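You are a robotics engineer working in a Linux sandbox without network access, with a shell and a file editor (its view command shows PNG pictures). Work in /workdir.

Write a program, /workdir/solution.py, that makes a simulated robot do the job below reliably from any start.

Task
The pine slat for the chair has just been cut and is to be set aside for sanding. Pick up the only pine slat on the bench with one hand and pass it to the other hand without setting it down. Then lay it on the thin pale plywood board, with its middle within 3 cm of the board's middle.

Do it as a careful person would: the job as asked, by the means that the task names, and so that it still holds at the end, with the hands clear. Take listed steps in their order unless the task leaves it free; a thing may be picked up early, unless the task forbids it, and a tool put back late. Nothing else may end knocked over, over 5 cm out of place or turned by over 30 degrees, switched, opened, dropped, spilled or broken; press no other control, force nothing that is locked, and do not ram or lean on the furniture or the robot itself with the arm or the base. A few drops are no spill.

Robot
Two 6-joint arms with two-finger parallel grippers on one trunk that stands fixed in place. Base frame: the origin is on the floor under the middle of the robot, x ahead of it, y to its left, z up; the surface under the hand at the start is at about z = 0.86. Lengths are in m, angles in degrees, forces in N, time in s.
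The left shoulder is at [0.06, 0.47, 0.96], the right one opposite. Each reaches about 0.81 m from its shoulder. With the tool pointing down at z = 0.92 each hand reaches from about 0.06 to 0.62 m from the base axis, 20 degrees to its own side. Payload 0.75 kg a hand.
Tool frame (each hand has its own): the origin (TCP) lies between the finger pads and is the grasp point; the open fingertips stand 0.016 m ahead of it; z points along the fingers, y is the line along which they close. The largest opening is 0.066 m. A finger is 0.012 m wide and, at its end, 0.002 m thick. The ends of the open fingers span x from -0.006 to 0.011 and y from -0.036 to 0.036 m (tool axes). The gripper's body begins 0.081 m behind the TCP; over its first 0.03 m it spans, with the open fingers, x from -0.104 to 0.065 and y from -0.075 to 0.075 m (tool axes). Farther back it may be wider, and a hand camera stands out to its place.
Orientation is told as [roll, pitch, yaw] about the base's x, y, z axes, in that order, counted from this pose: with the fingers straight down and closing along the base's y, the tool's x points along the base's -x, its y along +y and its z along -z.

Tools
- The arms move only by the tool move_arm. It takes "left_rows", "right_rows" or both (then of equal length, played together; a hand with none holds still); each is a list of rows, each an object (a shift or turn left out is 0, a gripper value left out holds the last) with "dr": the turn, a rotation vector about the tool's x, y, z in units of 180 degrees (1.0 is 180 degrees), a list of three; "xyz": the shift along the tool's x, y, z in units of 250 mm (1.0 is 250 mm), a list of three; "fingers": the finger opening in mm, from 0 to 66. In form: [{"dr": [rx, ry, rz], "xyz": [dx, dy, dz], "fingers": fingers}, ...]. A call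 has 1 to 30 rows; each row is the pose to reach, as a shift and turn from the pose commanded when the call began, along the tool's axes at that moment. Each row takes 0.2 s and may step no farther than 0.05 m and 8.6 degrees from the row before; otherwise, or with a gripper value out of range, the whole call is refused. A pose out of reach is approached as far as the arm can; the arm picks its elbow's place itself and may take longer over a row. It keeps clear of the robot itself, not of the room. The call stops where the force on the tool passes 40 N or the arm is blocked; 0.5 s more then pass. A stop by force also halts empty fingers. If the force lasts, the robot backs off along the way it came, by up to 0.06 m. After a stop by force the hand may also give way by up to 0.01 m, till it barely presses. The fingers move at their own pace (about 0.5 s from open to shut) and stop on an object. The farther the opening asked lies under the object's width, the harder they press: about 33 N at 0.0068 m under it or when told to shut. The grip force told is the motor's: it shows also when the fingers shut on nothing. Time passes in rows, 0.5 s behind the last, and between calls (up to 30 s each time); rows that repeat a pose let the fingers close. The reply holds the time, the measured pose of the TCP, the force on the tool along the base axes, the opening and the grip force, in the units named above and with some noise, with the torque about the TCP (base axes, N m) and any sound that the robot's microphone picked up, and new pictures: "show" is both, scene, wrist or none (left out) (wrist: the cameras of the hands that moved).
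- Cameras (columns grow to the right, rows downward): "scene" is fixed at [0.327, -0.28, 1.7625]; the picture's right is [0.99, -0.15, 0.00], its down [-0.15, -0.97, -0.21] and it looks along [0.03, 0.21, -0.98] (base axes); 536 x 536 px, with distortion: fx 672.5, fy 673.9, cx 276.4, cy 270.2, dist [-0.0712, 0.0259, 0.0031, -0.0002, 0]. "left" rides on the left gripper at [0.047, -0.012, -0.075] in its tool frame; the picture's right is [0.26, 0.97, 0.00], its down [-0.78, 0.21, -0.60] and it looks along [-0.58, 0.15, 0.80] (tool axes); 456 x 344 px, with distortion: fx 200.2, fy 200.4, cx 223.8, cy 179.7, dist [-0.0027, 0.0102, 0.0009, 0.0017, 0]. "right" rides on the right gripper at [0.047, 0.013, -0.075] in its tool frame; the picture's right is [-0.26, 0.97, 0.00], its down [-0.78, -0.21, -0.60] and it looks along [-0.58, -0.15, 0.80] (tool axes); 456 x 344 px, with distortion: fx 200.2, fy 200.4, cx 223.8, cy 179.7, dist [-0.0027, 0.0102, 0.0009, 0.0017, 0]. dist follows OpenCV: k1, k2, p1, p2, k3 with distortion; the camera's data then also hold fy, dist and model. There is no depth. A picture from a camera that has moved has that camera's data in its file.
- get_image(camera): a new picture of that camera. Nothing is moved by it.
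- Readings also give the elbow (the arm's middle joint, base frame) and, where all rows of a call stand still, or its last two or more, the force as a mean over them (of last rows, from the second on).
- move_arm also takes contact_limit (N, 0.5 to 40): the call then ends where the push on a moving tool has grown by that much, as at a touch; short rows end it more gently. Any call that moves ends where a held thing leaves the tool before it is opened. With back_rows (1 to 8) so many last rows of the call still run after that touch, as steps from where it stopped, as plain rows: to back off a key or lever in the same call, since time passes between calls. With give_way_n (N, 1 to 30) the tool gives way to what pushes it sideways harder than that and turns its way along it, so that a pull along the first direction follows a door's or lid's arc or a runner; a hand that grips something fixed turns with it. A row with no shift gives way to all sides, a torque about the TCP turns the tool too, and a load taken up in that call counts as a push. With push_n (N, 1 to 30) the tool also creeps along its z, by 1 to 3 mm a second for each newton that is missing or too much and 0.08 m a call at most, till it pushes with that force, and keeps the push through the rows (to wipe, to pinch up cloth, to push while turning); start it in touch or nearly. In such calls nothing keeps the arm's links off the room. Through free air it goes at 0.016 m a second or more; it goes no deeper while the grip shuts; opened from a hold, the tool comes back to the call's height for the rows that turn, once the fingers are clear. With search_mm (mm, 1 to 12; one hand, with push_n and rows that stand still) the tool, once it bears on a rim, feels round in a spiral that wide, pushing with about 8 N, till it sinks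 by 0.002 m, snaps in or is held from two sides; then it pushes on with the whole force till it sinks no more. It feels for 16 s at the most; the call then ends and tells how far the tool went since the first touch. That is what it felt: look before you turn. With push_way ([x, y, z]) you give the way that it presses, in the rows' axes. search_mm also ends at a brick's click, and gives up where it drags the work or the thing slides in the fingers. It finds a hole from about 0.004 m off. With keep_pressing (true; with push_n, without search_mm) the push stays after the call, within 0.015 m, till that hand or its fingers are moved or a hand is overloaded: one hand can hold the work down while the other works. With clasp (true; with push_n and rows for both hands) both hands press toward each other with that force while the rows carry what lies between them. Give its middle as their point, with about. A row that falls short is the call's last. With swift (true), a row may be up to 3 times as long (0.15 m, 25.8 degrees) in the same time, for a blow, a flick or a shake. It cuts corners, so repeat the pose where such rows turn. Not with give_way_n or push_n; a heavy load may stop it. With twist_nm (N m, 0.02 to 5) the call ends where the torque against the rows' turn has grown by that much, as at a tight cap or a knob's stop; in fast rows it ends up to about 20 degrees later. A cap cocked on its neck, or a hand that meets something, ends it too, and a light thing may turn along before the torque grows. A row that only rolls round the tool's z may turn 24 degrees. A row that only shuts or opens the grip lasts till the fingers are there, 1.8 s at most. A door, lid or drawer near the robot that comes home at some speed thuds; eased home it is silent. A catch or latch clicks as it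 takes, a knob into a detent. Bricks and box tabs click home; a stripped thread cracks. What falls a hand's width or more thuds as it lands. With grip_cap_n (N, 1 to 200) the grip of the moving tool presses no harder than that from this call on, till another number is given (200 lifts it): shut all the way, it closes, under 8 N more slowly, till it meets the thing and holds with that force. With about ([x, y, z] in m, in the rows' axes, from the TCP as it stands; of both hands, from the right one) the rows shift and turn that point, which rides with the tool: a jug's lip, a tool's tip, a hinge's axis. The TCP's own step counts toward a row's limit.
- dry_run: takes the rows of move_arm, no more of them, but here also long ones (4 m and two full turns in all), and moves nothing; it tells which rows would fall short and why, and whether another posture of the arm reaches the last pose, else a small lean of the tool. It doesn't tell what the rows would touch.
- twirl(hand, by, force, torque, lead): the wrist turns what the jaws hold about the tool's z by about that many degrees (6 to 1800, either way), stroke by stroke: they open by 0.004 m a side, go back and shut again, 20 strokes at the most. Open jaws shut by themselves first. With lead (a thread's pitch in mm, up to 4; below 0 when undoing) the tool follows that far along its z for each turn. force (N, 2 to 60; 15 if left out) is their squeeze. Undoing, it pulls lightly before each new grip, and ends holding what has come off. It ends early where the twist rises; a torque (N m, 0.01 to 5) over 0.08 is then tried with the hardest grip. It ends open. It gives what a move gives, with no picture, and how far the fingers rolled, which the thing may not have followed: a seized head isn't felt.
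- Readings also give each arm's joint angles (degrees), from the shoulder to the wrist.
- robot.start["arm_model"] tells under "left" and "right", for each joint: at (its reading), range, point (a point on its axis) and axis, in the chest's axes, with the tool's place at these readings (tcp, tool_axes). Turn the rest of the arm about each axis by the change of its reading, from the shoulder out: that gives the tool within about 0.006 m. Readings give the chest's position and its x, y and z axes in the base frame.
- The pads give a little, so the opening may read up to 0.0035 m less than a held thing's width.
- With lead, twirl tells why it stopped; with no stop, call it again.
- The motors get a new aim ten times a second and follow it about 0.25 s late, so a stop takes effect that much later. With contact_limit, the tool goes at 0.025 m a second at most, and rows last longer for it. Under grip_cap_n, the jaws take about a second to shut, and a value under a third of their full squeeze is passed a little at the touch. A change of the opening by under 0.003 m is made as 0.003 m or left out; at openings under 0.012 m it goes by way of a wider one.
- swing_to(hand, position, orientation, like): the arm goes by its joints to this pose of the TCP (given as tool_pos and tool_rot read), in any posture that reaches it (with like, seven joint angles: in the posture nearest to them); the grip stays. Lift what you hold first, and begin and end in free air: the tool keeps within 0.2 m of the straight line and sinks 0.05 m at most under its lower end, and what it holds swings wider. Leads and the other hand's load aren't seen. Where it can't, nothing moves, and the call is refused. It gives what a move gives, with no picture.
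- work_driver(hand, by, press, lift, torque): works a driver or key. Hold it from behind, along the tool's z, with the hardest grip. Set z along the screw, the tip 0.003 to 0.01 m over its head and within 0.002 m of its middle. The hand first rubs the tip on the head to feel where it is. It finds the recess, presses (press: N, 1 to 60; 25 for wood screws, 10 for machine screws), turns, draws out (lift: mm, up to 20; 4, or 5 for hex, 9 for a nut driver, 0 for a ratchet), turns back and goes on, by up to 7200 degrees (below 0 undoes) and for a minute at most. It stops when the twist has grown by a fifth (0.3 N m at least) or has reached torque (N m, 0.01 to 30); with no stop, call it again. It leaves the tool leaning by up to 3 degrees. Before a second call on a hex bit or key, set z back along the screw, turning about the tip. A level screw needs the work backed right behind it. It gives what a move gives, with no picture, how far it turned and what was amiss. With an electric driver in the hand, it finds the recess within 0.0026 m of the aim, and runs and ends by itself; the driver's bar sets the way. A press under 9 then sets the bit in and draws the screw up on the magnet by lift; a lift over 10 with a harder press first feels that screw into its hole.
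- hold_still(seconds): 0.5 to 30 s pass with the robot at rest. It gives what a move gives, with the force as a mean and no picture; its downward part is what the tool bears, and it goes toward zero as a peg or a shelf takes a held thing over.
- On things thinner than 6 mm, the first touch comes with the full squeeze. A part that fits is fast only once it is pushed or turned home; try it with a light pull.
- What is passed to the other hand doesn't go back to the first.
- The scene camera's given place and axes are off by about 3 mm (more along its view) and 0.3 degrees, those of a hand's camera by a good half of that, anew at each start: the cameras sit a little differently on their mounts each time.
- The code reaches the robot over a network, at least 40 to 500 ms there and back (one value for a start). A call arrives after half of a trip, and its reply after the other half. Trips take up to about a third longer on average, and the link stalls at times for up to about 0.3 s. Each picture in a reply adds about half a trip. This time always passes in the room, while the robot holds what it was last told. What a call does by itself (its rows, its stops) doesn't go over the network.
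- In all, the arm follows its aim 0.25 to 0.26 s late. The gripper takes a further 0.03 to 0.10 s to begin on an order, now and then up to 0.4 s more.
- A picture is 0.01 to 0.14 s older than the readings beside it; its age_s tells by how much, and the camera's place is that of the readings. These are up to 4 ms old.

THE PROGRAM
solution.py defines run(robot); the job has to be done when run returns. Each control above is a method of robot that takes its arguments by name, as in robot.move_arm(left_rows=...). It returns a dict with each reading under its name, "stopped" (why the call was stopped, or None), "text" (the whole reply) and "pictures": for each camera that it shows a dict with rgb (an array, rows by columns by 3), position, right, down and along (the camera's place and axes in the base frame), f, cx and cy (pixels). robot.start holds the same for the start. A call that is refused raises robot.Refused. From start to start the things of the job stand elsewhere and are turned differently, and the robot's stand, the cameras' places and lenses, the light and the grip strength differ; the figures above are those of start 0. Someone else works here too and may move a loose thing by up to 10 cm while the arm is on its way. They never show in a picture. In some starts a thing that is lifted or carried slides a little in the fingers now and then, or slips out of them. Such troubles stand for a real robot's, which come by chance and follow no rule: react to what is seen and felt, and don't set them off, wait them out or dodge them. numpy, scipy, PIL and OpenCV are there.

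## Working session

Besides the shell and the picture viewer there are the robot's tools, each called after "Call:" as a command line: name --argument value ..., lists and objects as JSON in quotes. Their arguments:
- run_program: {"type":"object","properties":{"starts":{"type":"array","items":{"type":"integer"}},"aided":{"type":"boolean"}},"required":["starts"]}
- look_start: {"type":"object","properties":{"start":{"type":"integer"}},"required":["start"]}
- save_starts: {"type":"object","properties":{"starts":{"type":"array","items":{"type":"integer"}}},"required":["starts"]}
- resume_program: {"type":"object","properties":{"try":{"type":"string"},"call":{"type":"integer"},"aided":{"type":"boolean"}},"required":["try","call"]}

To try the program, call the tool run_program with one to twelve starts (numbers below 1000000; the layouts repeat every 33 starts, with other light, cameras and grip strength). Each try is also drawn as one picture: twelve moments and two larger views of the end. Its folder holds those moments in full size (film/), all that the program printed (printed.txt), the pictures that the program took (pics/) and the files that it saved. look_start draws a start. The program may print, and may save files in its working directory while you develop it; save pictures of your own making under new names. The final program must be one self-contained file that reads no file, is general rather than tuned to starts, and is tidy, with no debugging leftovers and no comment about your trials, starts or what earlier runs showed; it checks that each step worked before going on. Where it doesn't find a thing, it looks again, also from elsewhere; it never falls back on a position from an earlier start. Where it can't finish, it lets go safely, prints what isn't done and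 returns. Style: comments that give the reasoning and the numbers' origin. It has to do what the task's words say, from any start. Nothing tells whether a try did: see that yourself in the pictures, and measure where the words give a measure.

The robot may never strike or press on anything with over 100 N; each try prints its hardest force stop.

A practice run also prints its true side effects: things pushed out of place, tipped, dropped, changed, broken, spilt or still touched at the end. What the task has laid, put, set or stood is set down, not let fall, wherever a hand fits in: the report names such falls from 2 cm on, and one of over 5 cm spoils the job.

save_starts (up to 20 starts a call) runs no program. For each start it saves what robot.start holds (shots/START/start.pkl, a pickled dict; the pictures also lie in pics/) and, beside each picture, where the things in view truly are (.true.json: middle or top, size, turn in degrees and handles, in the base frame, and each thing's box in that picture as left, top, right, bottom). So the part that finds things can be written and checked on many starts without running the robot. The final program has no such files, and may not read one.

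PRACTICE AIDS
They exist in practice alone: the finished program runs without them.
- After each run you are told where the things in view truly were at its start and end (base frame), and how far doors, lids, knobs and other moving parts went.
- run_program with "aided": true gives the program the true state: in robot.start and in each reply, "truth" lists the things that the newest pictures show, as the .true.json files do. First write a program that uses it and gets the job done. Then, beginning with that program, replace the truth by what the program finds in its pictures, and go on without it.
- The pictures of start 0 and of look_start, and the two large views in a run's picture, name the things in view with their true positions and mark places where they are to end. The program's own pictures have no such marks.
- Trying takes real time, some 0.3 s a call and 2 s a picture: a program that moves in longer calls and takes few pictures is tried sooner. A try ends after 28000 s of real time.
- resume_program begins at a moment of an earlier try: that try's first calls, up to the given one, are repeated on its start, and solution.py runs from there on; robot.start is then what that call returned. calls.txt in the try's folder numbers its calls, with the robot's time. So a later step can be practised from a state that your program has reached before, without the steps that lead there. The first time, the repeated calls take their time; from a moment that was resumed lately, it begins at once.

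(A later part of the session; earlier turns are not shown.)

```bash
cd /workdir && wc -l dev/src.py && sed -n 1,330p dev/src.py
```

```text
907 dev/src.py
"""Pick up the pine slat, pass it to the other hand and lay it on the plywood board.

Slat and board are boxes of pale wood, so both are found by fitting a box's outline to the edges in a picture.
The arms are soft, and the hands truly lie millimetres and degrees away from their readings. Fine moves are
therefore steered by what one picture shows of two things: the hand against the slat, the slat against the board.
Lengths are in m, angles in degrees.
"""
from contextlib import suppress
from itertools import chain, permutations

import cv2
import numpy as np
from scipy.spatial.transform import Rotation

# The work: the bench's height as given, and the measured length, width and thickness of the two things.
BENCH_Z = 0.86
SLAT = np.array([0.30, 0.038, 0.020])
BOARD = np.array([0.27, 0.14, 0.009])
CENTRED = 0.025  # the task's 3 cm, less 5 mm for the error of a picture

# The robot, from its description and its arm model.
SIDE = {"left": 1.0, "right": -1.0}
SHOULDER = {hand: np.array([0.06, 0.47 * side, 0.96]) for hand, side in SIDE.items()}
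HAND_LENGTH = 0.20  # from the wrist to the TCP
EASY_REACH = 0.575  # from shoulder to wrist; the straight arm is 0.606 long and follows small moves badly
FULL_REACH = 0.598
OPEN, SHUT = 66, 0
FRONT = np.array([-0.104, 0.0, -0.081])  # the corner of the gripper's body that juts out most, in tool axes
TOOL_DOWN = np.diag([-1.0, 1.0, -1.0])
UP = np.array([0.0, 0.0, 1.0])

# The grip. Each hand takes the slat's sides from above, leaning back toward its own end. The lean draws the wrist
# into reach, lets the hand's camera look along the slat, and keeps the two grippers apart at the handover.
LEAN = 35.0
OFFSET = 0.058  # the first hand's distance from the slat's middle: near balance, with room for the second hand
HAND_GAP = 0.025  # between the grippers' bodies, for the errors of both arms

# Heights. The slat is carried low, so that it would not fall far; empty hands pass over the things on the bench.
CARRY_Z = 0.96
TRAVEL_Z = 1.06
HOVER = 0.04  # above the board: clear of it even if the arm sags by 2 cm

# The search: a top view of the bench, 1.14 m square, in cells of about two pixels of the scene camera.
CELL = 0.003
MAP_MIDDLE = np.array([0.5, 0.0])
MAP_CELLS = 380
YELLOW, LIGHT, WOOD, BLIND = range(4)  # the layers of a View
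SPOTS = [(0.48, 0.0), (0.52, -0.18), (0.45, 0.12), (0.5, -0.34), (0.62, -0.1)]  # hand views that cover both reaches

# Edge strengths run from 0 to 1: a sharp edge of wood gives about 0.75, a hidden one counts as HIDDEN.
HIDDEN = 0.3
FAINT = 0.38  # the least for an edge that is really seen
CLEAR = 0.58  # the quality from which one picture is proof enough; it takes three good edges

MAX_ROUNDS = 10  # the job takes two (doing it, checking it); the others are for setbacks


class Setback(Exception):
    """A step did not work; the job can go on after a fresh look."""


class Stuck(Exception):
    """The job cannot be finished."""


# ---------------------------------------------------------------- geometry

def turn(axis, degrees):
    return Rotation.from_euler(axis, degrees, degrees=True).as_matrix()


def unit(v):
    return v / np.maximum(np.linalg.norm(v, axis=-1, keepdims=True), 1e-9)


def ramp(value, low, high):
    return np.clip((value - low) / (high - low), 0, 1)


def wrap(degrees):
    return (degrees + 180) % 360 - 180


class Pose:
    """A place and three axes (the columns of a matrix). A thing's x runs along its length."""

    def __init__(self, place, axes):
        self.place = np.asarray(place, float)
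        self.axes = axes

    def __matmul__(self, other):
        return Pose(self.point(other.place), self.axes @ other.axes)

    def inverse(self):
        return Pose(-self.place @ self.axes, self.axes.T)

    def point(self, local):
        return self.place + np.asarray(local) @ self.axes.T

    def local(self, point):
        return (point - self.place) @ self.axes

    def shifted(self, by):
        return Pose(self.place + by, self.axes)

    def abreast(self, other):
        """This pose, slid along its length until it is level with the other."""
        return self.shifted(self.axes[:, 0] * self.local(other.place)[0])

    def reversed(self):
        return Pose(self.place, self.axes @ turn("z", 180))

    @property
    def yaw(self):
        return np.degrees(np.arctan2(self.axes[1, 0], self.axes[0, 0]))


def level(xy, z, yaw):
    return Pose([xy[0], xy[1], z], turn("z", yaw))


def apart(one, other):
    return np.linalg.norm((one.place - other.place)[:2])


def alike(one, other, distance, degrees):
    """Whether two poses of a box agree; which end is which does not matter."""
    return apart(one, other) < distance and abs(wrap(2 * (one.yaw - other.yaw))) < 2 * degrees


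def over(board, slat):
    """Whether some part of the slat's length is over the board."""
    line = slat.point(np.outer(np.linspace(-0.45, 0.45, 19), [SLAT[0], 0, 0]))
    return board is not None and np.all(np.abs(board.local(line)[:, :2]) < BOARD[:2] / 2, axis=1).any()


def resting(pose, size, board):
    """The level pose of a thing that lies there, on the board or on the bench."""
    return level(pose.place, BENCH_Z + (BOARD[2] if over(board, pose) else 0) + size[2] / 2, pose.yaw)


def grip_pose(size, offset=OFFSET, lean=LEAN):
    """The tool in the slat's frame: the TCP 3 mm under the top face, or as low as the fingertips allow."""
    tip = 0.016 * np.cos(np.radians(lean)) + 0.011 * np.sin(np.radians(lean))  # the tips' corner, under the TCP
    height = max(-size[2] / 2 + tip + 0.001, size[2] / 2 - 0.003)
    return Pose([-offset, 0, height], turn("y", -lean) @ TOOL_DOWN)


def wrist_of(hand, tool):
    """The wrist, from the shoulder."""
    return tool.place - HAND_LENGTH * tool.axes[:, 2] - SHOULDER[hand]


def stretch(hand, tool):
    return np.linalg.norm(wrist_of(hand, tool))


def strain(hand, tool):
    """How awkward a pose is: 1 for each 5 mm past the easy reach or 5 degrees of wrist roll past 100."""
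    wrist = wrist_of(hand, tool)
    reach = np.linalg.norm(wrist)
    roll = wrap(np.degrees(np.arctan2(-tool.axes[0, 1], tool.axes[1, 1]) - np.arctan2(wrist[1], wrist[0])))
    return 200 * max(reach - EASY_REACH, 0) + 2000 * max(reach - FULL_REACH, 0) + max(abs(roll) - 100, 0) / 5


def drawn_in(hand, tool):
    """The pose, drawn toward the shoulder at its own height until it is in easy reach."""
    wrist = wrist_of(hand, tool)
    excess = np.hypot(*wrist[:2]) - np.sqrt(EASY_REACH ** 2 - wrist[2] ** 2)
    return tool.shifted(-max(excess, 0) * unit(wrist * [1, 1, 0]))


def lookout(hand, spot):
    """A pose from which the hand's camera sees a spot on the bench at about 45 degrees, beside the fingers."""
    tool = Pose([-0.20, -0.02 * SIDE[hand], 0.24], turn("y", -32) @ TOOL_DOWN)
    return drawn_in(hand, level(spot, BENCH_Z, -80 * SIDE[hand]) @ tool)


# ---------------------------------------------------------------- seeing

class Sighting:
    """A box fitted to a picture, with the strengths of its two long sides and its two ends (+x first)."""

    def __init__(self, pose, size, sides=(0, 0), ends=(0, 0)):
        self.pose, self.size = pose, size
        self.sides, self.ends = np.array(sides, float), np.array(ends, float)

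    def quality(self):
        """A geometric mean: the sides count twice, and a missing end alone does not rule the box out."""
        return self.sides.prod() ** (1 / 3) * np.maximum(self.ends, 0.1).prod() ** (1 / 6)

    def likely(self):
        """Better than faint on the whole, and with an end, without which the middle is not known."""
        return self.quality() > 0.42 and self.ends.max() > 0.5


def contrast(more, less, layer, half):
    """The step between two samples as a strength. It saturates, so that no glaring edge outvotes the others."""
    step = np.maximum(more[..., layer] - less[..., layer], 0)
    return step / (step + half)


def unless_hidden(strength, inside, outside):
    blind = np.maximum(inside[..., BLIND], outside[..., BLIND])
    return strength * (1 - blind) + HIDDEN * blind


def wood_edge(inside, outside, deep, far):
    """Wood against the bench: a step in colour or in shade, with wood deep inside and better none far outside."""
    shade = contrast(inside, outside, LIGHT, 0.10) + contrast(outside, inside, LIGHT, 0.10)
    step = np.maximum(contrast(inside, outside, YELLOW, 0.03), 0.8 * shade)
    strength = (step + 0.3 * (1 - far[..., WOOD])) / 1.3 * (0.15 + 0.85 * deep[..., WOOD])
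    return unless_hidden(strength, inside, outside)


def top_edge(inside, outside, deep, far):
    """The slat over the board: alike in colour, but its top face is lighter than its sides and their shadow."""
    colour = contrast(inside, outside, YELLOW, 0.03) * deep[..., WOOD] * (1 - far[..., WOOD])
    return unless_hidden(np.maximum(colour, contrast(inside, outside, LIGHT, 0.06)), inside, outside)


def top_end(inside, outside, deep, far):
    """Its end from afar. Wood has to lie inside, or the shade of a thing beyond the board would pass for it."""
    colour = contrast(inside, outside, YELLOW, 0.03) * (1 - far[..., WOOD])
    step = np.maximum(colour, contrast(inside, outside, LIGHT, 0.06))
    return unless_hidden(step * (0.15 + 0.85 * deep[..., WOOD]), inside, outside)


def close_side(inside, outside, deep, far):
    """Its side from the gripping hand, whose shadow may as well leave the slat darker than the board."""
    darker = unless_hidden(contrast(outside, inside, LIGHT, 0.06), inside, outside)
    return np.maximum(top_edge(inside, outside, deep, far), darker)


class View:
    """One picture. It is steady if its camera's pose is known to millimetres, which a hand's camera's is not.

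    If the board's pose is given, a slat that overlaps the board is told from it by shade and not only by colour.
    """

    def __init__(self, picture, steady, board=None):
        self.picture = picture
        self.steady = steady
        self.board = board
        axes = np.array([picture["right"], picture["down"], picture["along"]], float)
        self.camera = Pose(picture["position"], axes.T)
        # In logarithms, exposure and colour cast are offsets; they are read off the pale grey bench, which makes
        # up the bright and least yellow part of a picture. Wood is a few percent yellower than that.
        logs = np.log(cv2.GaussianBlur(picture["rgb"].astype(np.float32), (0, 0), 0.9) + 10)
        red, green, blue = cv2.split(logs)
        light = logs.mean(axis=2)
        light -= np.percentile(light, 85)
        yellow = (green - blue) - 0.5 * (red - green)
        yellow -= np.percentile(yellow[light > -0.35], 25)
        wood = ramp(yellow, 0.02, 0.05) * ramp(light, -0.9, -0.6)
        blind = ramp(-light, 1.0, 1.4)  # under a third of the bench's brightness: the black robot is in the way
        self.layers = np.dstack([yellow, light, wood, blind]).astype(np.float32)

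    def project(self, points):
        """Pixels, by OpenCV's lens model."""
        pic = self.picture
        local = self.camera.local(points)
        depth = np.maximum(local[..., 2], 1e-3)
        x, y = local[..., 0] / depth, local[..., 1] / depth
        k1, k2, p1, p2, k3 = pic["dist"]
        r2 = np.minimum(x * x + y * y, 2.0)  # the polynomial holds only up to the picture's corners
        gain = 1 + r2 * (k1 + r2 * (k2 + r2 * k3))
        column = pic["f"] * (x * gain + 2 * p1 * x * y + p2 * (r2 + 2 * x * x)) + pic["cx"]
        row = pic["fy"] * (y * gain + p1 * (r2 + 2 * y * y) + 2 * p2 * x * y) + pic["cy"]
        return np.stack([column, row], axis=-1)

    def shows(self, pixels, margin=0):
        last = np.array(self.layers.shape[1::-1]) - 1
        return np.all((pixels >= margin) & (pixels <= last - margin), axis=-1)

    def sample(self, pixels):
        grid = pixels.reshape(-1, pixels.shape[-2], 2).astype(np.float32)
        values = cv2.remap(self.layers, grid, None, cv2.INTER_LINEAR, borderMode=cv2.BORDER_REPLICATE)
        return values.reshape(pixels.shape[:-1] + (-1,))

    def from_above(self, z):
        """The layers as a map of the plane at that height, without what is seen too flatly to be placed."""
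        steps = (np.arange(MAP_CELLS) - MAP_CELLS / 2) * CELL
        x, y = np.meshgrid(MAP_MIDDLE[0] + steps, MAP_MIDDLE[1] + steps)
        points = np.dstack([x, y, np.full_like(x, z)])
        pixels = self.project(points)
        steep = unit(self.camera.place - points)[..., 2] > np.cos(np.radians(57))
        return self.sample(pixels) * (self.shows(pixels) & steep)[..., None].astype(np.float32)

    def outline(self, places, axes, size, along, stations, top_only=False):
        """Pixels on two opposite edges of each box. Where a side face shows, its lower edge is the outline."""
        across = 1 - along
        sign = np.array([1.0, -1.0])
        eye = np.einsum("nij,ni->nj", axes, self.camera.place - places)
        face_seen = eye[:, across, None] * sign > size[across] / 2
        points = np.zeros((len(places), 2, len(stations), 3))
        points[..., along] = stations
        points[..., across] = sign[:, None] * size[across] / 2
        points[..., 2] = np.where(face_seen & (not top_only), -size[2] / 2, size[2] / 2)[..., None]
        return self.project(places[:, None, None] + points @ axes.transpose(0, 2, 1)[:, None])

    def edge_strength(self, pixels, gap, measure):
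        """The mean strength of each edge of an outline, from samples gap pixels inside and outside of it."""
        outward = unit(pixels[:, :, -1] - pixels[:, :, 0])[..., ::-1] * [1, -1]
        middle = pixels.mean(axis=2)
        outward *= np.sign(np.sum(outward * (middle - middle[:, ::-1]), axis=-1, keepdims=True))
        samples = (self.sample(pixels + reach * outward[:, :, None]) for reach in (-gap, gap, -gap - 2, gap + 3))
        return (measure(*samples) * self.shows(pixels)).mean(axis=2)

    def fit(self, guess, size, spread, pivot=0.0, span=(-1.0, 1.0)):
        """Fit a box near a guess.

        spread is how far the guess may be off, as standard deviations: along, across and up, then roll, pitch and
        yaw about the point pivot on its length. span is the part of the length that is looked at.
        """
        inner = size[0] / 2 - 0.02
        line = np.linspace(max(span[0], -inner), min(span[1], inner), 200)
        pixels = self.project(guess.point(np.outer(line, [1, 0, 0]) + UP * size[2] / 2))
        seen = self.shows(pixels, margin=8)
        if seen.sum() < 20:
            return Sighting(guess, size)
        # Near parts fill more pixels and tell more, so the samples are spaced partly by their pixels.
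        path = np.r_[0, np.cumsum(np.linalg.norm(np.diff(pixels[seen], axis=0), axis=1) ** 0.7)]
        stations = np.interp(np.linspace(0, path[-1], 24), path, line[seen]), np.linspace(-0.4, 0.4, 7) * size[1]
        ends_count = np.abs(span[::-1]) > size[0] / 2
        on_board = over(self.board, guess)
        close = guess.local(self.camera.place)[2] < 0.095  # the camera is 0.11 up at the first look, then 0.075
        measures = wood_edge, wood_edge
        if on_board:
            measures = (close_side if close else top_edge), (top_end if self.steady else top_edge)
```

```bash
cd /workdir && sed -n 330,640p dev/src.py
```

```text
            measures = (close_side if close else top_edge), (top_end if self.steady else top_edge)
        arm = np.array([pivot, 0, 0])
        scale = np.r_[spread[:3], np.radians(spread[3:])]

        def poses(changes):
            axes = guess.axes @ Rotation.from_rotvec((changes * scale)[:, 3:]).as_matrix()
            return guess.point(arm + (changes * scale)[:, :3]) - axes @ arm, axes

        def edges(changes, gap):
            boxes = poses(changes)
            return [self.edge_strength(self.outline(*boxes, size, along, stations[along], on_board), gap, measure)
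                    for along, measure in enumerate(measures)]

        def ranked(changes, gap, side_weight=1.0, end_weight=0.15):
            changes = np.clip(changes, -4, 4)
            sides, ends = edges(changes, gap)
            merit = side_weight * np.sqrt(sides.prod(axis=1)) + end_weight * (ends @ ends_count)
            merit -= 0.004 * np.sum(changes ** 2, axis=1)  # holds to the guess whatever the picture leaves open
            return changes[np.argsort(-merit)]

        # Differential evolution, with the gap narrowing from the guess's error in pixels to the picture's blur.
        rng = np.random.default_rng(0)
        changes = rng.normal(0, 1.5, (3000, 6)) * (scale > 0)
        for gap in (() if self.steady else (7, 6, 5, 4)) + (3, 2.5, 2, 1.5, 1.5, 1.5, 1.5):
            best = ranked(changes, gap)[:80]
            a, b, c = best[rng.integers(0, 80, (3, 700))]
            changes = np.vstack([best, a + 0.6 * (b - c) + rng.normal(0, 0.004 * gap, a.shape) * (scale > 0)])
        # Only the short ends fix the box lengthwise, so that direction gets a scan of its own. Over the board they
        # are weak, and sides that run out from under a hand would outweigh them, so there they decide alone.
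        slid = np.tile(best[:10].mean(axis=0), (200, 1))
        slid[:, 0] = np.linspace(-4, 4, 200)
        winner = (ranked(slid, 1.5, 0.0, 0.3) if on_board and self.steady else ranked(slid, 1.5))[:1]
        (place,), (axes,) = poses(winner)
        (sides,), (ends,) = edges(winner, 2)
        return Sighting(Pose(place, axes), size, sides, ends)

    def candidates(self, size, measure, count=5):
        """The likeliest poses of a box anywhere on the bench: its rectangle is slid over the map at every turn."""
        layers = self.from_above(BENCH_Z + size[2])
        length, width = (int(round(s / CELL)) for s in size[:2])
        half = MAP_CELLS / 2
        peaks = []
        for yaw in range(-90, 90, 2):
            turned = cv2.warpAffine(layers, cv2.getRotationMatrix2D((half, half), yaw, 1), layers.shape[:2])
            found = []
            for axis, window, offset in ((0, (length, 1), width // 2), (1, (1, width), length // 2)):
                mean = cv2.blur(turned, (5, 1) if axis == 0 else (1, 5))
                slack = 3 if self.steady else 3 + 2 * (offset // 10)  # a tilt of the camera scales the map by a tenth
                for sign in (1, -1):
                    edge = cv2.blur(measure(*(np.roll(mean, sign * cells, axis) for cells in (1, -1, 2, -2))), window)
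                    edge = cv2.dilate(edge, np.ones((slack, 1) if axis == 0 else (1, slack)))
                    found.append(np.roll(edge, -sign * offset, axis))
            match = np.sqrt(np.abs(found[0] * found[1])) + 0.2 * (found[2] + found[3])
            match *= cv2.blur(turned[..., WOOD], (length, width))
            row, column = np.unravel_index(match.argmax(), match.shape)
            xy = MAP_MIDDLE + turn("z", yaw)[:2, :2] @ ((np.array([column, row]) - half) * CELL)
            peaks.append((match[row, column], level(xy, BENCH_Z + size[2] / 2, yaw)))
        poses = []
        for _, pose in sorted(peaks, key=lambda peak: -peak[0]):
            if not any(alike(pose, other, 0.012, 7) for other in poses):
                poses.append(pose)
        return poses[:count]

    def refine(self, guess, size):
        """Fit a box that lies near a guess. Unless the view is steady, its height and tilt are fitted too."""
        spread = (0.008, 0.005, 0, 0, 0, 2) if self.steady else (0.012, 0.01, 0.01, 2.5, 2.5, 3)
        return self.fit(resting(guess, size, self.board), size, spread)

    def find(self, size, hint=None):
        """The best fit of a box that lies anywhere in the picture."""
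        poses = self.candidates(size, wood_edge) + ([hint] if hint else [])
        if self.board:
            poses += [pose for pose in self.candidates(size, top_edge) if over(self.board, pose)]
        return max((self.refine(pose, size) for pose in poses), key=Sighting.quality)

    def settle_on(self, seen, board):
        """Correct the camera so that the board, fitted at seen, lies at board: the view is then steady."""
        if seen.axes[:, 0] @ board.axes[:, 0] < 0:
            seen = seen.reversed()
        self.camera = board @ seen.inverse() @ self.camera
        self.board, self.steady = board, True
        # The board's face is wood however pale it looks, and its rim must not pass for an edge of the slat.
        corners = self.project(board.point(BOARD / 2 * [[1, 1, 1], [1, -1, 1], [-1, -1, 1], [-1, 1, 1]]))
        face, rim = np.zeros((2, *self.layers.shape[:2]), np.uint8)
        cv2.fillConvexPoly(face, np.round(corners).astype(np.int32), 1)
        for along in (0, 1):
            stations = np.linspace(-0.5, 0.5, 9) * BOARD[along]
            edges = self.outline(board.place[None], board.axes[None], BOARD, along, stations)[0]
            cv2.polylines(rim, list(np.round(edges).astype(np.int32)), False, 1, thickness=5)
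        self.layers[face > 0, WOOD] = 1
        self.layers[rim > 0, BLIND] = 1


# ---------------------------------------------------------------- moving

class Arms:
    """The robot in base-frame poses. After every move it checks that a held slat is still there."""

    def __init__(self, robot):
        self.robot = robot
        self.reading = robot.start
        self.holder = None
        self.held_width = 0.0

    def tool(self, hand):
        return Pose(self.reading[hand + "_tool_pos"], turn("xyz", self.reading[hand + "_tool_rot"]) @ TOOL_DOWN)

    def width(self, hand):
        return self.reading[hand + "_gripper_width"]

    def grips(self, hand, width):
        return abs(self.width(hand) - width) < 0.006  # the pads give by up to 0.0035

    def check_load(self):
        if self.holder and not self.grips(self.holder, self.held_width):
            self.holder = None
            raise Setback("the slat has slipped out of the fingers")

    def look(self, camera, board=None):
        """Pictures are older than their readings, so one is taken only after a row at rest."""
        hand, show = (camera, "wrist") if camera in SIDE else ("left", "scene")
        self.reading = self.robot.move_arm(**{hand + "_rows": [{"xyz": [0, 0, 0]}]}, show=show)
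        self.check_load()
        return View(self.reading["pictures"][camera], camera not in SIDE, board)

    def send(self, goals, step=0.045):
        """One straight call toward the goals, eased in and out. Returns why it was stopped, or None."""
        ways = {}
        for hand, goal in goals.items():
            way = self.tool(hand).inverse() @ goal
            ways[hand] = way.place, Rotation.from_matrix(way.axes).as_rotvec()
        # A row may go 0.05 m or turn 0.15 rad, so a radian counts as 0.33 m.
        steps = max(max(np.linalg.norm(shift), np.linalg.norm(spin) * 0.33) for shift, spin in ways.values()) / step
        paces = [1.0] if steps <= 0.5 else [0.3, 0.7] + [1.0] * int(np.ceil(max(steps - 2, 0))) + [0.7, 0.3]
        shares = (np.cumsum(paces) / np.sum(paces))[:30]
        rows = {hand + "_rows": [{"xyz": (share * shift / 0.25).tolist(), "dr": (share * spin / np.pi).tolist()}
                                 for share in shares] for hand, (shift, spin) in ways.items()}
        self.reading = self.robot.move_arm(**rows)
        self.check_load()
        return self.reading["stopped"]

    def nudge(self, hand, shift):
        """Shift a hand slowly. Returns how far it followed."""
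        before = self.tool(hand)
        self.send({hand: before.shifted(shift)}, step=0.01)
        return self.tool(hand).place - before.place

    def miss(self, hand, goal):
        """The distance from a goal; a turn counts by what it does 0.1 m from the TCP."""
        way = self.tool(hand).inverse() @ goal
        return max(np.linalg.norm(way.place), 0.1 * Rotation.from_matrix(way.axes).magnitude())

    def move(self, goals, within=0.02, step=0.045):
        """The soft joints come to rest short of a goal, so the rest of the way is sent again."""
        stops = 0
        for _ in range(3):
            stop = self.send(goals, step)
            if stop:
                stops += 1
                if stops > 1:  # one stop may be the joints' friction, two are an obstacle
                    raise Setback(stop)
            elif all(self.miss(hand, goal) < within for hand, goal in goals.items()):
                return
        if any(self.miss(hand, goal) > max(within, 0.02) for hand, goal in goals.items()):
            raise Setback("the arm did not get to its goal")

    def fingers(self, hand, opening):
        """Four rows and the pause behind them outlast the gripper's stroke and delay (1 s together)."""
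        for _ in range(3):
            self.reading = self.robot.move_arm(**{hand + "_rows": [{"fingers": opening}] * 4})
            if not self.reading["stopped"]:
                return


# ---------------------------------------------------------------- the job

class Job:
    def __init__(self, robot):
        self.arms = Arms(robot)
        self.troubles = Setback, robot.Refused
        self.giver, self.taker = "right", "left"
        self.size = SLAT  # as it lies: flat, or on its edge after a fall
        self.board = None  # where the board was last seen
        self.origin = None  # where the slat was last picked up
        self.grip = None  # the holding tool in the slat's frame
        self.passed = False
        self.laid = None  # where the slat was let go on the board
        self.failed = []  # poses of the slat at which the present step, passing or laying, did not work

    # -- looking round

    def rise(self, hand, z):
        tool = self.arms.tool(hand)
        if tool.place[2] < z - 0.02:
            self.arms.move({hand: drawn_in(hand, tool.shifted(UP * (z - tool.place[2])))}, within=0.03, step=0.03)

    def park(self, hands):
        """Up, then back in front of the shoulder, out of the scene camera's way. A held slat stays level."""
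        places = {hand: Pose([0.29, SIDE[hand] * 0.40, 1.10], self.grip.axes if hand == self.arms.holder else TOOL_DOWN)
                  for hand in hands}
        places = {hand: place for hand, place in places.items() if self.arms.miss(hand, place) > 0.04}
        for hand, place in places.items():
            self.rise(hand, place.place[2] if hand == self.arms.holder else TRAVEL_Z)  # a slat's end may droop
        if places:
            self.arms.move(places, within=0.04)

    def hand_views(self, spots):
        for spot in spots:
            place = lookout(self.giver, spot)
            if self.arms.miss(self.giver, place) > 0.03:
                self.arms.move({self.giver: place}, within=0.03)
            yield self.arms.look(self.giver)

    def views(self, spots):
        """The scene; then, for as long as more is asked for (glare may wash it out), the free hand's views."""
        return chain([self.arms.look("scene")], self.hand_views(spots))

    def spot_board(self, view, known):
        """Settle the view on the board if it shows it. A board that is known from a moment ago stays as it is."""
        seen = view.find(BOARD, self.board)
        if self.board and view.steady:
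            # With its ends covered the outline can slide lengthwise: keep the old place while it fits about as well.
            still = view.fit(self.board, BOARD, (0.002, 0.002, 0, 0, 0, 0.7))
            seen = still if still.quality() > seen.quality() - 0.1 else seen
        # A faint outline will do where the board is expected, but a new place takes a good one.
        shift = apart(seen.pose, self.board) if self.board else np.inf
        if seen.quality() < (FAINT if shift < 0.02 else 0.52) or (known and shift > 0.04):
            return False
        if not known:
            self.board = resting(seen.pose, BOARD, None)
        view.settle_on(seen.pose, self.board)
        return True

    def spot_slat(self, view):
        if not self.origin:  # until it has been lifted, it lies flat on the bench
            view.board = None
            return view.find(SLAT)
        if self.laid:
            seen = view.refine(self.laid, self.size)
            if seen.likely():
                return seen
        seen = view.find(SLAT)
        if seen.quality() < CLEAR and not self.laid:  # it has fallen, perhaps on its edge
            on_edge = view.find(SLAT[[0, 2, 1]])
            seen = on_edge if on_edge.quality() > seen.quality() + 0.1 else seen
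        return seen

    def survey(self):
        """Find the board and, unless it is held, the slat, whose sighting is returned."""
        self.park(SIDE)
        board_seen, doubtful = False, []
        for view in self.views(([self.board.place] if self.board else []) + SPOTS):
            board_seen = self.spot_board(view, board_seen) or board_seen
            if not board_seen:
                continue
            if self.arms.holder:
                return None
            seen = self.spot_slat(view)
            if not seen.likely():
                continue
            # A sighting that is not clear may be the board's rim or grain, so it needs a second witness.
            witnesses = [other.pose for other in doubtful] + ([self.laid] if self.laid else [])
            if seen.quality() > CLEAR or any(alike(seen.pose, pose, 0.03, 10) for pose in witnesses):
                return seen
            if seen.sides.min() > FAINT:
                doubtful.append(seen)
        if doubtful:  # the hand's camera checks it from close by before the fingers go down
            return max(doubtful, key=Sighting.quality)
        raise Stuck("the slat was not found" if board_seen else "the board was not found")

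    # -- gripping

    def sight(self, hand, slat, grip, spread):
        """The slat as this hand's camera sees it. The camera shares the hand's errors, so they cancel."""
        held = self.arms.holder is not None
        span = (-0.13, 0.04) if held else (-1.0, 1.0)  # the holding hand hides what lies beyond
        seen = self.arms.look(hand, None if held else self.board).fit(slat, self.size, spread, grip.place[0], span)
        if seen.sides.min() < FAINT or (not held and seen.ends[0] < 0.25):
            raise Setback(f"the {hand} hand's camera does not show the slat where it should be")
        return seen

    def approach(self, hand, slat, grip, height, low, high):
        """Steer the hand to that height over its grip, until its error (along, across, up) is in low..high."""
        arms = self.arms
        aim = grip.shifted([-0.3 * height, 0, height])
        goal, gain = slat @ aim, 1.0
        for _ in range(8):
            way = goal.place - arms.tool(hand).place
            if arms.send({hand: goal}, step=0.025):
                raise Setback(f"the {hand} hand was stopped on its way to the slat")
            # A short move adds little error. The near end is out of sight by now, so the place along is kept.
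            slat = self.sight(hand, slat, grip, (0.008, 0.004, 0.0035, 0.5, 1.3, 0.7)).pose.abreast(slat)
            error = slat.local(arms.tool(hand).place) - aim.place
            correction = -slat.axes @ (error * ((error < low) | (error > high)))
            if not correction.any():
                return slat
            gain = gain / 2 if correction @ way < 0 else min(2 * gain, 1.0)  # sticking joints overshoot
            goal = arms.tool(hand).shifted(gain * correction)
        raise Setback(f"the {hand} hand does not come to rest round the slat")

    def take(self, hand, slat, grip):
        """Grip the slat, whether it lies or the other hand holds it."""
        arms = self.arms
        # First a look from 7 cm above the grip. For a lying slat it is from behind its end, so that both ends show.
        standoff = slat @ Pose([-0.09 if arms.holder else -0.155, 0, grip.place[2] + 0.07], grip.axes)
        arms.move({hand: drawn_in(hand, standoff.shifted(UP * max(TRAVEL_Z - standoff.place[2], 0)))}, within=0.04)
        arms.move({hand: standoff}, within=0.012)
        seen = self.sight(hand, slat, grip, (0.015, 0.012, 0.012, 1.5, 2.5, 4))  # the whole error of an arm
        if not arms.holder and seen.ends[1] < 0.25:
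            raise Setback("the slat's near end is not where it was")
        slat = seen.pose.abreast(slat) if arms.holder else seen.pose
```

```bash
cd /workdir && sed -n 640,930p dev/src.py; cat dev/build.sh; cat dev/debug.py
```

```text
        slat = seen.pose.abreast(slat) if arms.holder else seen.pose
        # The open fingers clear the slat by 14 mm a side; half of that is allowed, and less before going down.
        slat = self.approach(hand, slat, grip, 0.035, [-0.01, -0.005, -0.012], [0.01, 0.005, 0.012])
        slat = self.approach(hand, slat, grip, 0.0, [-0.01, -0.007, -0.008], [0.01, 0.007, 0.005])
        arms.fingers(hand, SHUT)
        if not arms.grips(hand, self.size[1]):
            raise Setback(f"the {hand} hand did not get hold of the slat")
        arms.holder, arms.held_width = hand, self.size[1]
        self.grip = Pose([slat.local(arms.tool(hand).place)[0], 0, grip.place[2]], grip.axes)

    def held_slat(self):
        return self.arms.tool(self.arms.holder) @ self.grip.inverse()

    def regard_grip(self):
        """See how the slat sits in the fingers: the pads fix it sideways, but it can tip between them."""
        hand = self.arms.holder
        view = self.arms.look(hand, self.board)
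        seen = view.fit(self.held_slat(), self.size, (0.01, 0.0015, 0.003, 1.5, 5, 1), self.grip.place[0])
        if seen.sides.min() > 0.35:
            grip = seen.pose.inverse() @ self.arms.tool(hand)
            self.grip = Pose([self.grip.place[0], *grip.place[1:]], grip.axes)

    def flat_grip(self):
        """The grip as it is once the slat lies flat again."""
        return grip_pose(self.size, -self.grip.place[0])

    def carry(self, slat):
        self.arms.move({self.arms.holder: slat @ self.grip}, within=0.012, step=0.03)

    def carry_over(self, tool, height):
        """Bring the holding hand over a pose. From higher up it goes level first: a slant could graze things."""
        hand = self.arms.holder
        present = self.arms.tool(hand).place[2] - tool.place[2]
        for above in ([present] if present > height + 0.03 else []) + [height]:
            self.arms.move({hand: drawn_in(hand, tool.shifted(above * UP))}, step=0.03)

    def tried(self, slat):
        """A cost that moves a new try some 5 cm or 10 degrees away from each failed one."""
        return sum(5 * max(1 - apart(slat, pose) / 0.05 - abs(wrap(slat.yaw - pose.yaw)) / 10, 0)
                   for pose in self.failed)

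    def pick(self, hand, slat):
        """Lift the slat by the end that suits the arm; grip farther out or lean more only for the sake of reach."""
        options = [(pose, grip_pose(self.size, offset, lean), abs(offset - OFFSET) * 150 + abs(lean - LEAN) / 6)
                   for pose in (slat, slat.reversed())
                   for offset in (0.045, OFFSET, 0.07, 0.085) for lean in (LEAN, LEAN + 5)]
        slat, grip, _ = min(options, key=lambda option: option[2] + strain(hand, option[0] @ option[1]))
        if stretch(hand, slat @ grip) > FULL_REACH + 0.005:
            raise Stuck(f"the slat is out of the {hand} hand's reach")
        self.take(hand, slat, grip)
        self.origin, self.laid = slat, None
        lifted = self.arms.tool(hand).shifted(UP * (CARRY_Z - slat.place[2]))
        self.arms.move({hand: drawn_in(hand, lifted)}, step=0.02)
        self.regard_grip()

    def let_go(self, hand):
        """Open, and draw the fingers back and up, clear of the slat."""
        arms = self.arms
        if arms.holder == hand:
            arms.holder = None
        for _ in range(2):
            if arms.width(hand) < 0.063:
                arms.fingers(hand, OPEN)
        tool = arms.tool(hand)
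        if tool.place[2] < TRAVEL_Z - 0.02:
            arms.move({hand: drawn_in(hand, tool.shifted(0.04 * (UP - tool.axes[:, 2])))}, within=0.03, step=0.02)

    # -- the handover

    def meeting_place(self, grip):
        """The slat pointing from hand to hand, in easy reach of both.

        It stays 0.10 to 0.14 m short of the board's middle, so that the taking hand comes down over the bare board
        and not over whatever stands beyond it.
        """
        side = SIDE[self.taker]
        wished = self.board.place[:2] - [0, 0.14 * side]

        def cost(slat):
            taking = (slat.reversed() @ grip).shifted(0.05 * UP)
            return (strain(self.giver, slat @ self.grip) + strain(self.taker, taking) + self.tried(slat)
                    + 20 * np.linalg.norm(slat.place[:2] - wished)
                    + 200 * max((slat.place[1] - wished[1]) * side - 0.04, 0))

        places = (level((x, y), CARRY_Z, 90 * side)
                  for x in np.arange(0.30, 0.55, 0.01) for y in np.arange(-0.2, 0.2, 0.01))
        return min(places, key=cost)

    def hand_over(self):
        # The taker grips as near to the middle as the two bodies allow, where the slat is least apt to tip.
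        offset = self.grip.point(FRONT)[0] + HAND_GAP + grip_pose(self.size, 0).point(FRONT)[0]
        grip = grip_pose(self.size, max(offset, 0.035))
        meeting = self.meeting_place(grip)
        self.failed.append(meeting)  # until it has worked; elsewhere, glare and background differ
        self.carry(meeting)
        self.regard_grip()
        if self.arms.miss(self.giver, meeting @ self.grip) > 0.012:  # it has tipped on the way
            self.carry(meeting)
        self.take(self.taker, self.held_slat().reversed(), grip)
        self.passed = True
        self.failed.clear()
        self.let_go(self.giver)
        self.park([self.giver])
        self.regard_grip()

    # -- laying down

    def overhang(self, slat, tool):
        """How far the slat or the low part of the gripper's body juts over the board's edge on the arm's side."""
        axis = np.argmax(np.abs(self.board.axes[1, :2]))
        outward = self.board.axes[:, axis] * np.sign(SIDE[self.arms.holder] * self.board.axes[1, axis])
        body = tool.point([[x, y, -0.081] for x in (0, 0.065) for y in (-0.075, 0.075)])
        corners = slat.point([[x * self.size[0], y * self.size[1], 0] for x in (-0.5, 0.5) for y in (-0.5, 0.5)])
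        return np.max((np.vstack([body, corners]) - self.board.place) @ outward) - BOARD[axis] / 2

    def resting_place(self):
        """The slat on the board's middle, as nearly along it as the reach and the room for the hand allow.

        Other things may stand right beside the board, so the hand should stay 25 mm (an arm's error) within its
        edge. A shift of 6 mm sideways and a turn of 10 degrees each weigh about as much as a strain of 1.
        """
        def cost(option):
            slat, untidiness = option
            tool = slat @ self.flat_grip()
            return (untidiness + self.tried(slat) + strain(self.arms.holder, tool.shifted(HOVER * UP))
                    + 150 * max(self.overhang(slat, tool) + 0.025, 0))

        options = [(resting(level(self.board.point([0, shift, 0]), 0, self.board.yaw + askew), self.size, self.board),
                    abs(wrap(2 * askew)) / 20 + abs(shift) * 160)
                   for askew in np.arange(0, 360, 2.5) for shift in (-0.006, 0, 0.006)]
        return min(options, key=cost)[0]

    def watch(self, slat, spread):
        """Where the held slat truly is over the board, which must not have moved; the guess if it does not show."""
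        before, board_seen = self.board, False
        for view in self.views([before.place]):
            if self.spot_board(view, board_seen):
                board_seen = True
                if apart(self.board, before) > 0.04:
                    break
                # The hand covers the slat's near end and a part of its sides.
                seen = view.fit(slat, self.size, spread, self.grip.place[0], span=(-0.14, 1.0))
                if seen.sides.min() > 0.27 and apart(seen.pose, slat) < 0.05:
                    return seen.pose
        if board_seen and apart(self.board, before) <= 0.04:
            return slat
        self.failed.clear()
        if not board_seen:
            self.survey()
        raise Setback("the board is not where it was")

    def touch_down(self, z):
        """Lower the slat until it is borne. Returns whether that was at about the height z of the tool.

        Friction swamps the force reading, so the touch is told by the hand no longer following steps of 8 mm.
        The soft arm presses with only a few newtons for that, and the lag is taken back before letting go.
        """
        arms, hand = self.arms, self.arms.holder
        arms.nudge(hand, UP * min(z - arms.tool(hand).place[2], 0))
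        lag = 0.0
        for _ in range(8):
            sunk = -arms.nudge(hand, -0.008 * UP)[2]
            lag = lag + 0.008 - sunk if sunk < 0.004 else max(0.008 - sunk, 0)
            if lag > 0.011:  # more than one step, which sticking joints alone may swallow
                break
        arms.nudge(hand, lag * UP)
        return arms.tool(hand).place[2] < z + 0.015

    def lay_down(self):
        arms, hand = self.arms, self.arms.holder
        flat, goal = self.flat_grip(), self.resting_place()
        from_middle = goal.place - self.board.place
        self.failed.append(goal)  # until it has worked
        # A slat that has tipped in the fingers needs more height for its low end; the board levels it again.
        tool = goal @ flat
        slope = (tool @ self.grip.inverse()).axes[2, 0]
        hover = HOVER + abs(slope) * self.size[0] / 2 + slope * flat.place[0]
        self.carry_over(tool, max(CARRY_Z - goal.place[2], hover + 0.02))
        arms.move({hand: tool.shifted(hover * UP)}, within=0.012, step=0.03)
        felt = self.held_slat()
        seen = self.watch(felt.shifted(-0.005 * UP), (0.012, 0.010, 0.005, 0, 3, 3))  # the arm sags unread
        for _ in range(3):
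            bias = (seen.place - felt.place) * [1, 1, 0]
            tool = level(self.board.place + from_middle - bias, goal.place[2], goal.yaw) @ flat
            arms.move({hand: tool.shifted(hover * UP)}, within=0.006, step=0.03)
            if not self.touch_down(tool.place[2]):
                raise Setback("the hand met something above the board")
            self.grip, hover = flat, HOVER
            felt = self.held_slat()
            seen = self.watch(level(felt.place + bias, goal.place[2], felt.yaw), (0.010, 0.008, 0, 0, 0, 3))
            if apart(seen, self.board) < 0.016:  # about half of the allowance: letting go may shift it a little
                break
        self.failed.clear()
        self.laid = seen
        self.let_go(hand)

    # -- the whole

    def advance(self):
        """Do whatever is left to do. Returns True once a look shows the slat laid and centred."""
        if not self.arms.holder:
            seen = self.survey()
            if self.laid and apart(seen.pose, self.board) < CENTRED:
                self.park(SIDE)
                return True
            self.size = seen.size
            slat = resting(seen.pose, self.size, self.board)
            if not self.passed:
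                self.giver, self.taker = min(permutations(SIDE), key=lambda hands: (
                    np.linalg.norm(slat.place - SHOULDER[hands[0]])
                    + np.linalg.norm(self.board.place - SHOULDER[hands[1]])))
            hand = self.taker if self.passed else self.giver  # once passed, it does not go back to the first hand
            self.park([other for other in SIDE if other != hand])
            self.pick(hand, slat)
        if not self.passed:
            self.hand_over()
        self.lay_down()
        return False

    def recover(self):
        """Empty hands open and withdraw; a held slat goes up into free air."""
        for hand in SIDE:
            if hand != self.arms.holder:
                self.let_go(hand)
                self.park([hand])
        if self.arms.holder:
            self.rise(self.arms.holder, CARRY_Z + 0.05)
            self.regard_grip()

    def do(self):
        troubled = False
        for _ in range(MAX_ROUNDS):
            try:
                if troubled:
                    self.recover()
                    troubled = False
                if self.advance():
                    return
            except self.troubles as setback:
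                print("Setback:", setback)
                troubled = True
        raise Stuck("too many setbacks")

    def give_up(self):
        """Set a held slat down, on the board if it has been passed and else where it lay, and withdraw."""
        for _ in range(3):
            with suppress(*self.troubles):
                self.recover()
                hand = self.arms.holder
                if hand:
                    tool = (self.resting_place() if self.passed else self.origin) @ self.flat_grip()
                    self.carry_over(tool, 0.1)
                    self.arms.move({hand: tool.shifted(HOVER * UP)}, step=0.03)
                    self.touch_down(tool.place[2])
                    self.let_go(hand)
                    self.park([hand])
                return


def run(robot):
    job = Job(robot)
    try:
        job.do()
        print("Done: the slat has been passed and lies on the middle of the board.")
    except Stuck as trouble:
        job.give_up()
        passing = "" if job.passed else "passing the slat to the other hand and "
        print(f"Not done: {passing}laying the slat on the middle of the board ({trouble}).")
cd /workdir; cat dev/src.py dev/debug.py | sed "s/^HOOK=''/HOOK='$1'/" > solution.py; python3 -c "import solution"


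# ======== development logging (not part of the final program) ========
import pickle as _pk, sys as _sys
_LOG=[]; _STATE={}
np.set_printoptions(precision=1,suppress=True,linewidth=220)
def _who(n=3):
    f=_sys._getframe(2); names=[]
    while f and len(names)<n:
        if f.f_code.co_name not in ('send','move','look','<listcomp>','<genexpr>','nudge','run','_call','do','sight','_hsight','approach'): names.append(f.f_code.co_name)
        f=f.f_back
    return '<'.join(names[:2])
def _tr(r):
    o=''
    for t in r.get('truth') or []:
        if 'pine slat' in t['name']: o+=f" S{t['centre']} y{t['yaw']} t{t['tilt']}"
        if 'plywood shim' in t['name'] and t['centre']!=_STATE.get('b'): o+=f" B{t['centre']} y{t['yaw']}"; _STATE['b']=t['centre']
    return o
class _Rec:
    def __init__(s,robot): s._r=robot; s.start=robot.start; s.Refused=robot.Refused; s.n=0
    def __getattr__(s,name):
        def _call(**kw):
            r=getattr(s._r,name)(**kw); s.n+=1; _STATE['n']=s.n; _STATE['r']=r
            _LOG.append(('call',s.n,name,_who(),kw,{k:v for k,v in r.items() if k!='pictures'}))
            if name=='move_arm' and kw.get('show')=='scene': print(f'{s.n:3d} scene',_tr(r))
            elif name=='move_arm' and 'show' in kw and not r['stopped']:
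                if 'hand_views' in _who(): print(f'{s.n:3d} handview',_tr(r))
            elif name=='move_arm':
                o=f"{s.n:3d} t{r['time_s']:.0f} {_who()}"
                for h in ('left','right'):
                    if h+'_rows' in kw: o+=f" {h[0].upper()}x{len(kw[h+'_rows'])} {np.array(r[h+'_tool_pos'])*1000} {np.array(r[h+'_tool_rot'])} F{np.array(r[h+'_contact_force'])} w{r[h+'_gripper_width']*1000:.1f} g{r[h+'_grip_force']:.0f}"
                print(o+_tr(r)+(' STOP '+r['stopped'] if r['stopped'] else ''))
            elif name=='get_image' and r.get('truth') and kw['camera']=='scene': print(f'{s.n:3d} scene',_tr(r))
            return r
        return _call
_fit=View.fit
def _lfit(self,guess,size,spread,pivot=0.0,span=(-1.0,1.0),**kw):
    f=_fit(self,guess,size,spread,pivot,span,**kw)
    cam=[c for c,p in _STATE['r'].get('pictures',{}).items() if p is self.picture]; cam=cam[0] if cam else '?'
    d=guess.inverse()@f.pose; a=np.array([pivot,0,0])
    o=f"{_STATE['n']:3d}    fit {cam} {'B' if size[1]>0.1 else 'S'} {_who()} sides{f.sides*100} ends{f.ends*100} d{(d.point(a)-a)*1000} ypr{Rotation.from_matrix(d.axes).as_euler('ZYX',degrees=True)}"
    if cam in SIDE:
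        r=_STATE['r']; t=f.pose.inverse()@Pose(r[cam+'_tool_pos'],turn('xyz',r[cam+'_tool_rot'])@TOOL_DOWN)
        o+=f" tcp{t.place*1000} {Rotation.from_matrix(t.axes@TOOL_DOWN).as_euler('ZYX',degrees=True)}"
    else: o+=f" at{f.pose.place*1000} {f.pose.yaw:.1f}"
    if not _who().startswith('find'): print(o)
    pic={k:v for k,v in self.picture.items() if k!='rgb'}; pic['cam']=(self.camera.place,self.camera.axes); pic['steady']=self.steady; pic['board']=self.board and (self.board.place,self.board.axes)
    _LOG.append(('fit',_STATE['n'],cam,_who(),pic,(guess.place,guess.axes),size,spread,pivot,span,(f.pose.place,f.pose.axes),f.sides,f.ends,kw))
    return f
View.fit=_lfit
_find=View.find
def _lfind(self,size,hint=None):
    f=_find(self,size,hint); _LOG.append(('find',_STATE['n'],size,hint and (hint.place,hint.axes),(f.pose.place,f.pose.axes),f.sides,f.ends)); print(f"{_STATE['n']:3d}    find {'scene' if self.picture is _STATE['r']['pictures'].get('scene') else 'hand'} {size*1000} q{f.quality():.2f} sides{f.sides*100} ends{f.ends*100} at{f.pose.place*1000} {f.pose.yaw:.1f}"); return f
View.find=_lfind
HOOK=''
_carry=Job.carry; _lay=Job.lay_down; _send=Arms.send; _pick=Job.pick; _adv=Job.advance; _take=Job.take
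def _drop(job):
    a=job.arms; h=a.holder; print('HOOK drop',h); a.fingers(h,50); a.fingers(h,0)
def _hcarry(self,slat):
    if 'giveup1' in HOOK: _carry(self,slat); raise Stuck('test')
    if 'slip1' in HOOK and not _STATE.get('s1'):
        _STATE['s1']=1; h=self.arms.holder; t=self.arms.tool(h); g=slat@self.grip; w=t.inverse()@g; k=np.random.uniform(0.1,1)
        self.arms.move({h:t@Pose(k*w.place,Rotation.from_rotvec(k*Rotation.from_matrix(w.axes).as_rotvec()).as_matrix())},step=0.03); _drop(self)
    return _carry(self,slat)
def _hlay(self):
    if 'giveup2' in HOOK: raise Stuck('test')
    if 'slip2' in HOOK and not _STATE.get('s2'):
        _STATE['s2']=1; h=self.arms.holder; t=self.arms.tool(h); g=(self.resting_place()@self.grip).shifted(0.08*UP); w=t.inverse()@g; k=np.random.uniform(0,1)
        self.arms.move({h:t@Pose(k*w.place,Rotation.from_rotvec(k*Rotation.from_matrix(w.axes).as_rotvec()).as_matrix())},step=0.03); _drop(self)
    if 'board' in HOOK and not _STATE.get('b2'):
        _STATE['b2']=1; a=np.random.uniform(np.pi*0.9,np.pi*2.1); self.board=level(self.board.place[:2]+0.09*np.array([np.cos(a),np.sin(a)]),self.board.place[2],self.board.yaw+np.random.uniform(-15,15)); print('HOOK board',self.board.place)
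    _lay(self)
    if 'repick' in HOOK and not _STATE.get('rp'):
        _STATE['rp']=1; seen=self.survey(); print('HOOK repick'); self.pick(self.taker,resting(seen.pose,self.size,self.board)); _lay(self)
def _hpick(self,hand,slat):
    if 'slat' in HOOK and not _STATE.get('sl'):
        _STATE['sl']=1; a=np.random.uniform(0,2*np.pi); r=np.random.uniform(0.03,0.1); slat=level(slat.place[:2]+r*np.array([np.cos(a),np.sin(a)]),slat.place[2],slat.yaw+np.random.uniform(-15,15)); print('HOOK slat',r,np.degrees(a))
    return _pick(self,hand,slat)
_spot=Job.spot_board
def _hspot(self,view,known):
    if 'blind' in HOOK and self.passed and _STATE.get('bl',0)<(99 if 'blindall' in HOOK else 2):
        _STATE['bl']=_STATE.get('bl',0)+1; print('HOOK blind'); return False
    return _spot(self,view,known)
Job.spot_board=_hspot
_sight=Job.sight
def _hsight(self,hand,slat,grip,spread):
    if 'meet' in HOOK and self.arms.holder and _STATE.get('mt',0)<3:
        _STATE['mt']=_STATE.get('mt',0)+1; print('HOOK meet',self.failed[-1].place); raise Setback('test')
    return _sight(self,hand,slat,grip,spread)
Job.sight=_hsight
Job.carry=_hcarry; Job.lay_down=_hlay; Job.pick=_hpick
if '|' in HOOK:
    HOOK=HOOK.split('|')[int.from_bytes(__import__('os').urandom(2),'big')%len(HOOK.split('|'))]
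_run=run
def run(robot):
    import contextlib
    with open('trace.txt','w') as _f, contextlib.redirect_stdout(_f):
        try: _run(_Rec(robot))
        finally: _pk.dump(_LOG,open('log.pkl','wb'))
    print('hook',HOOK)
    for l in open('trace.txt'):
        if l.startswith(('Setback','Not done','Done')): print(l.strip()[:150])
```

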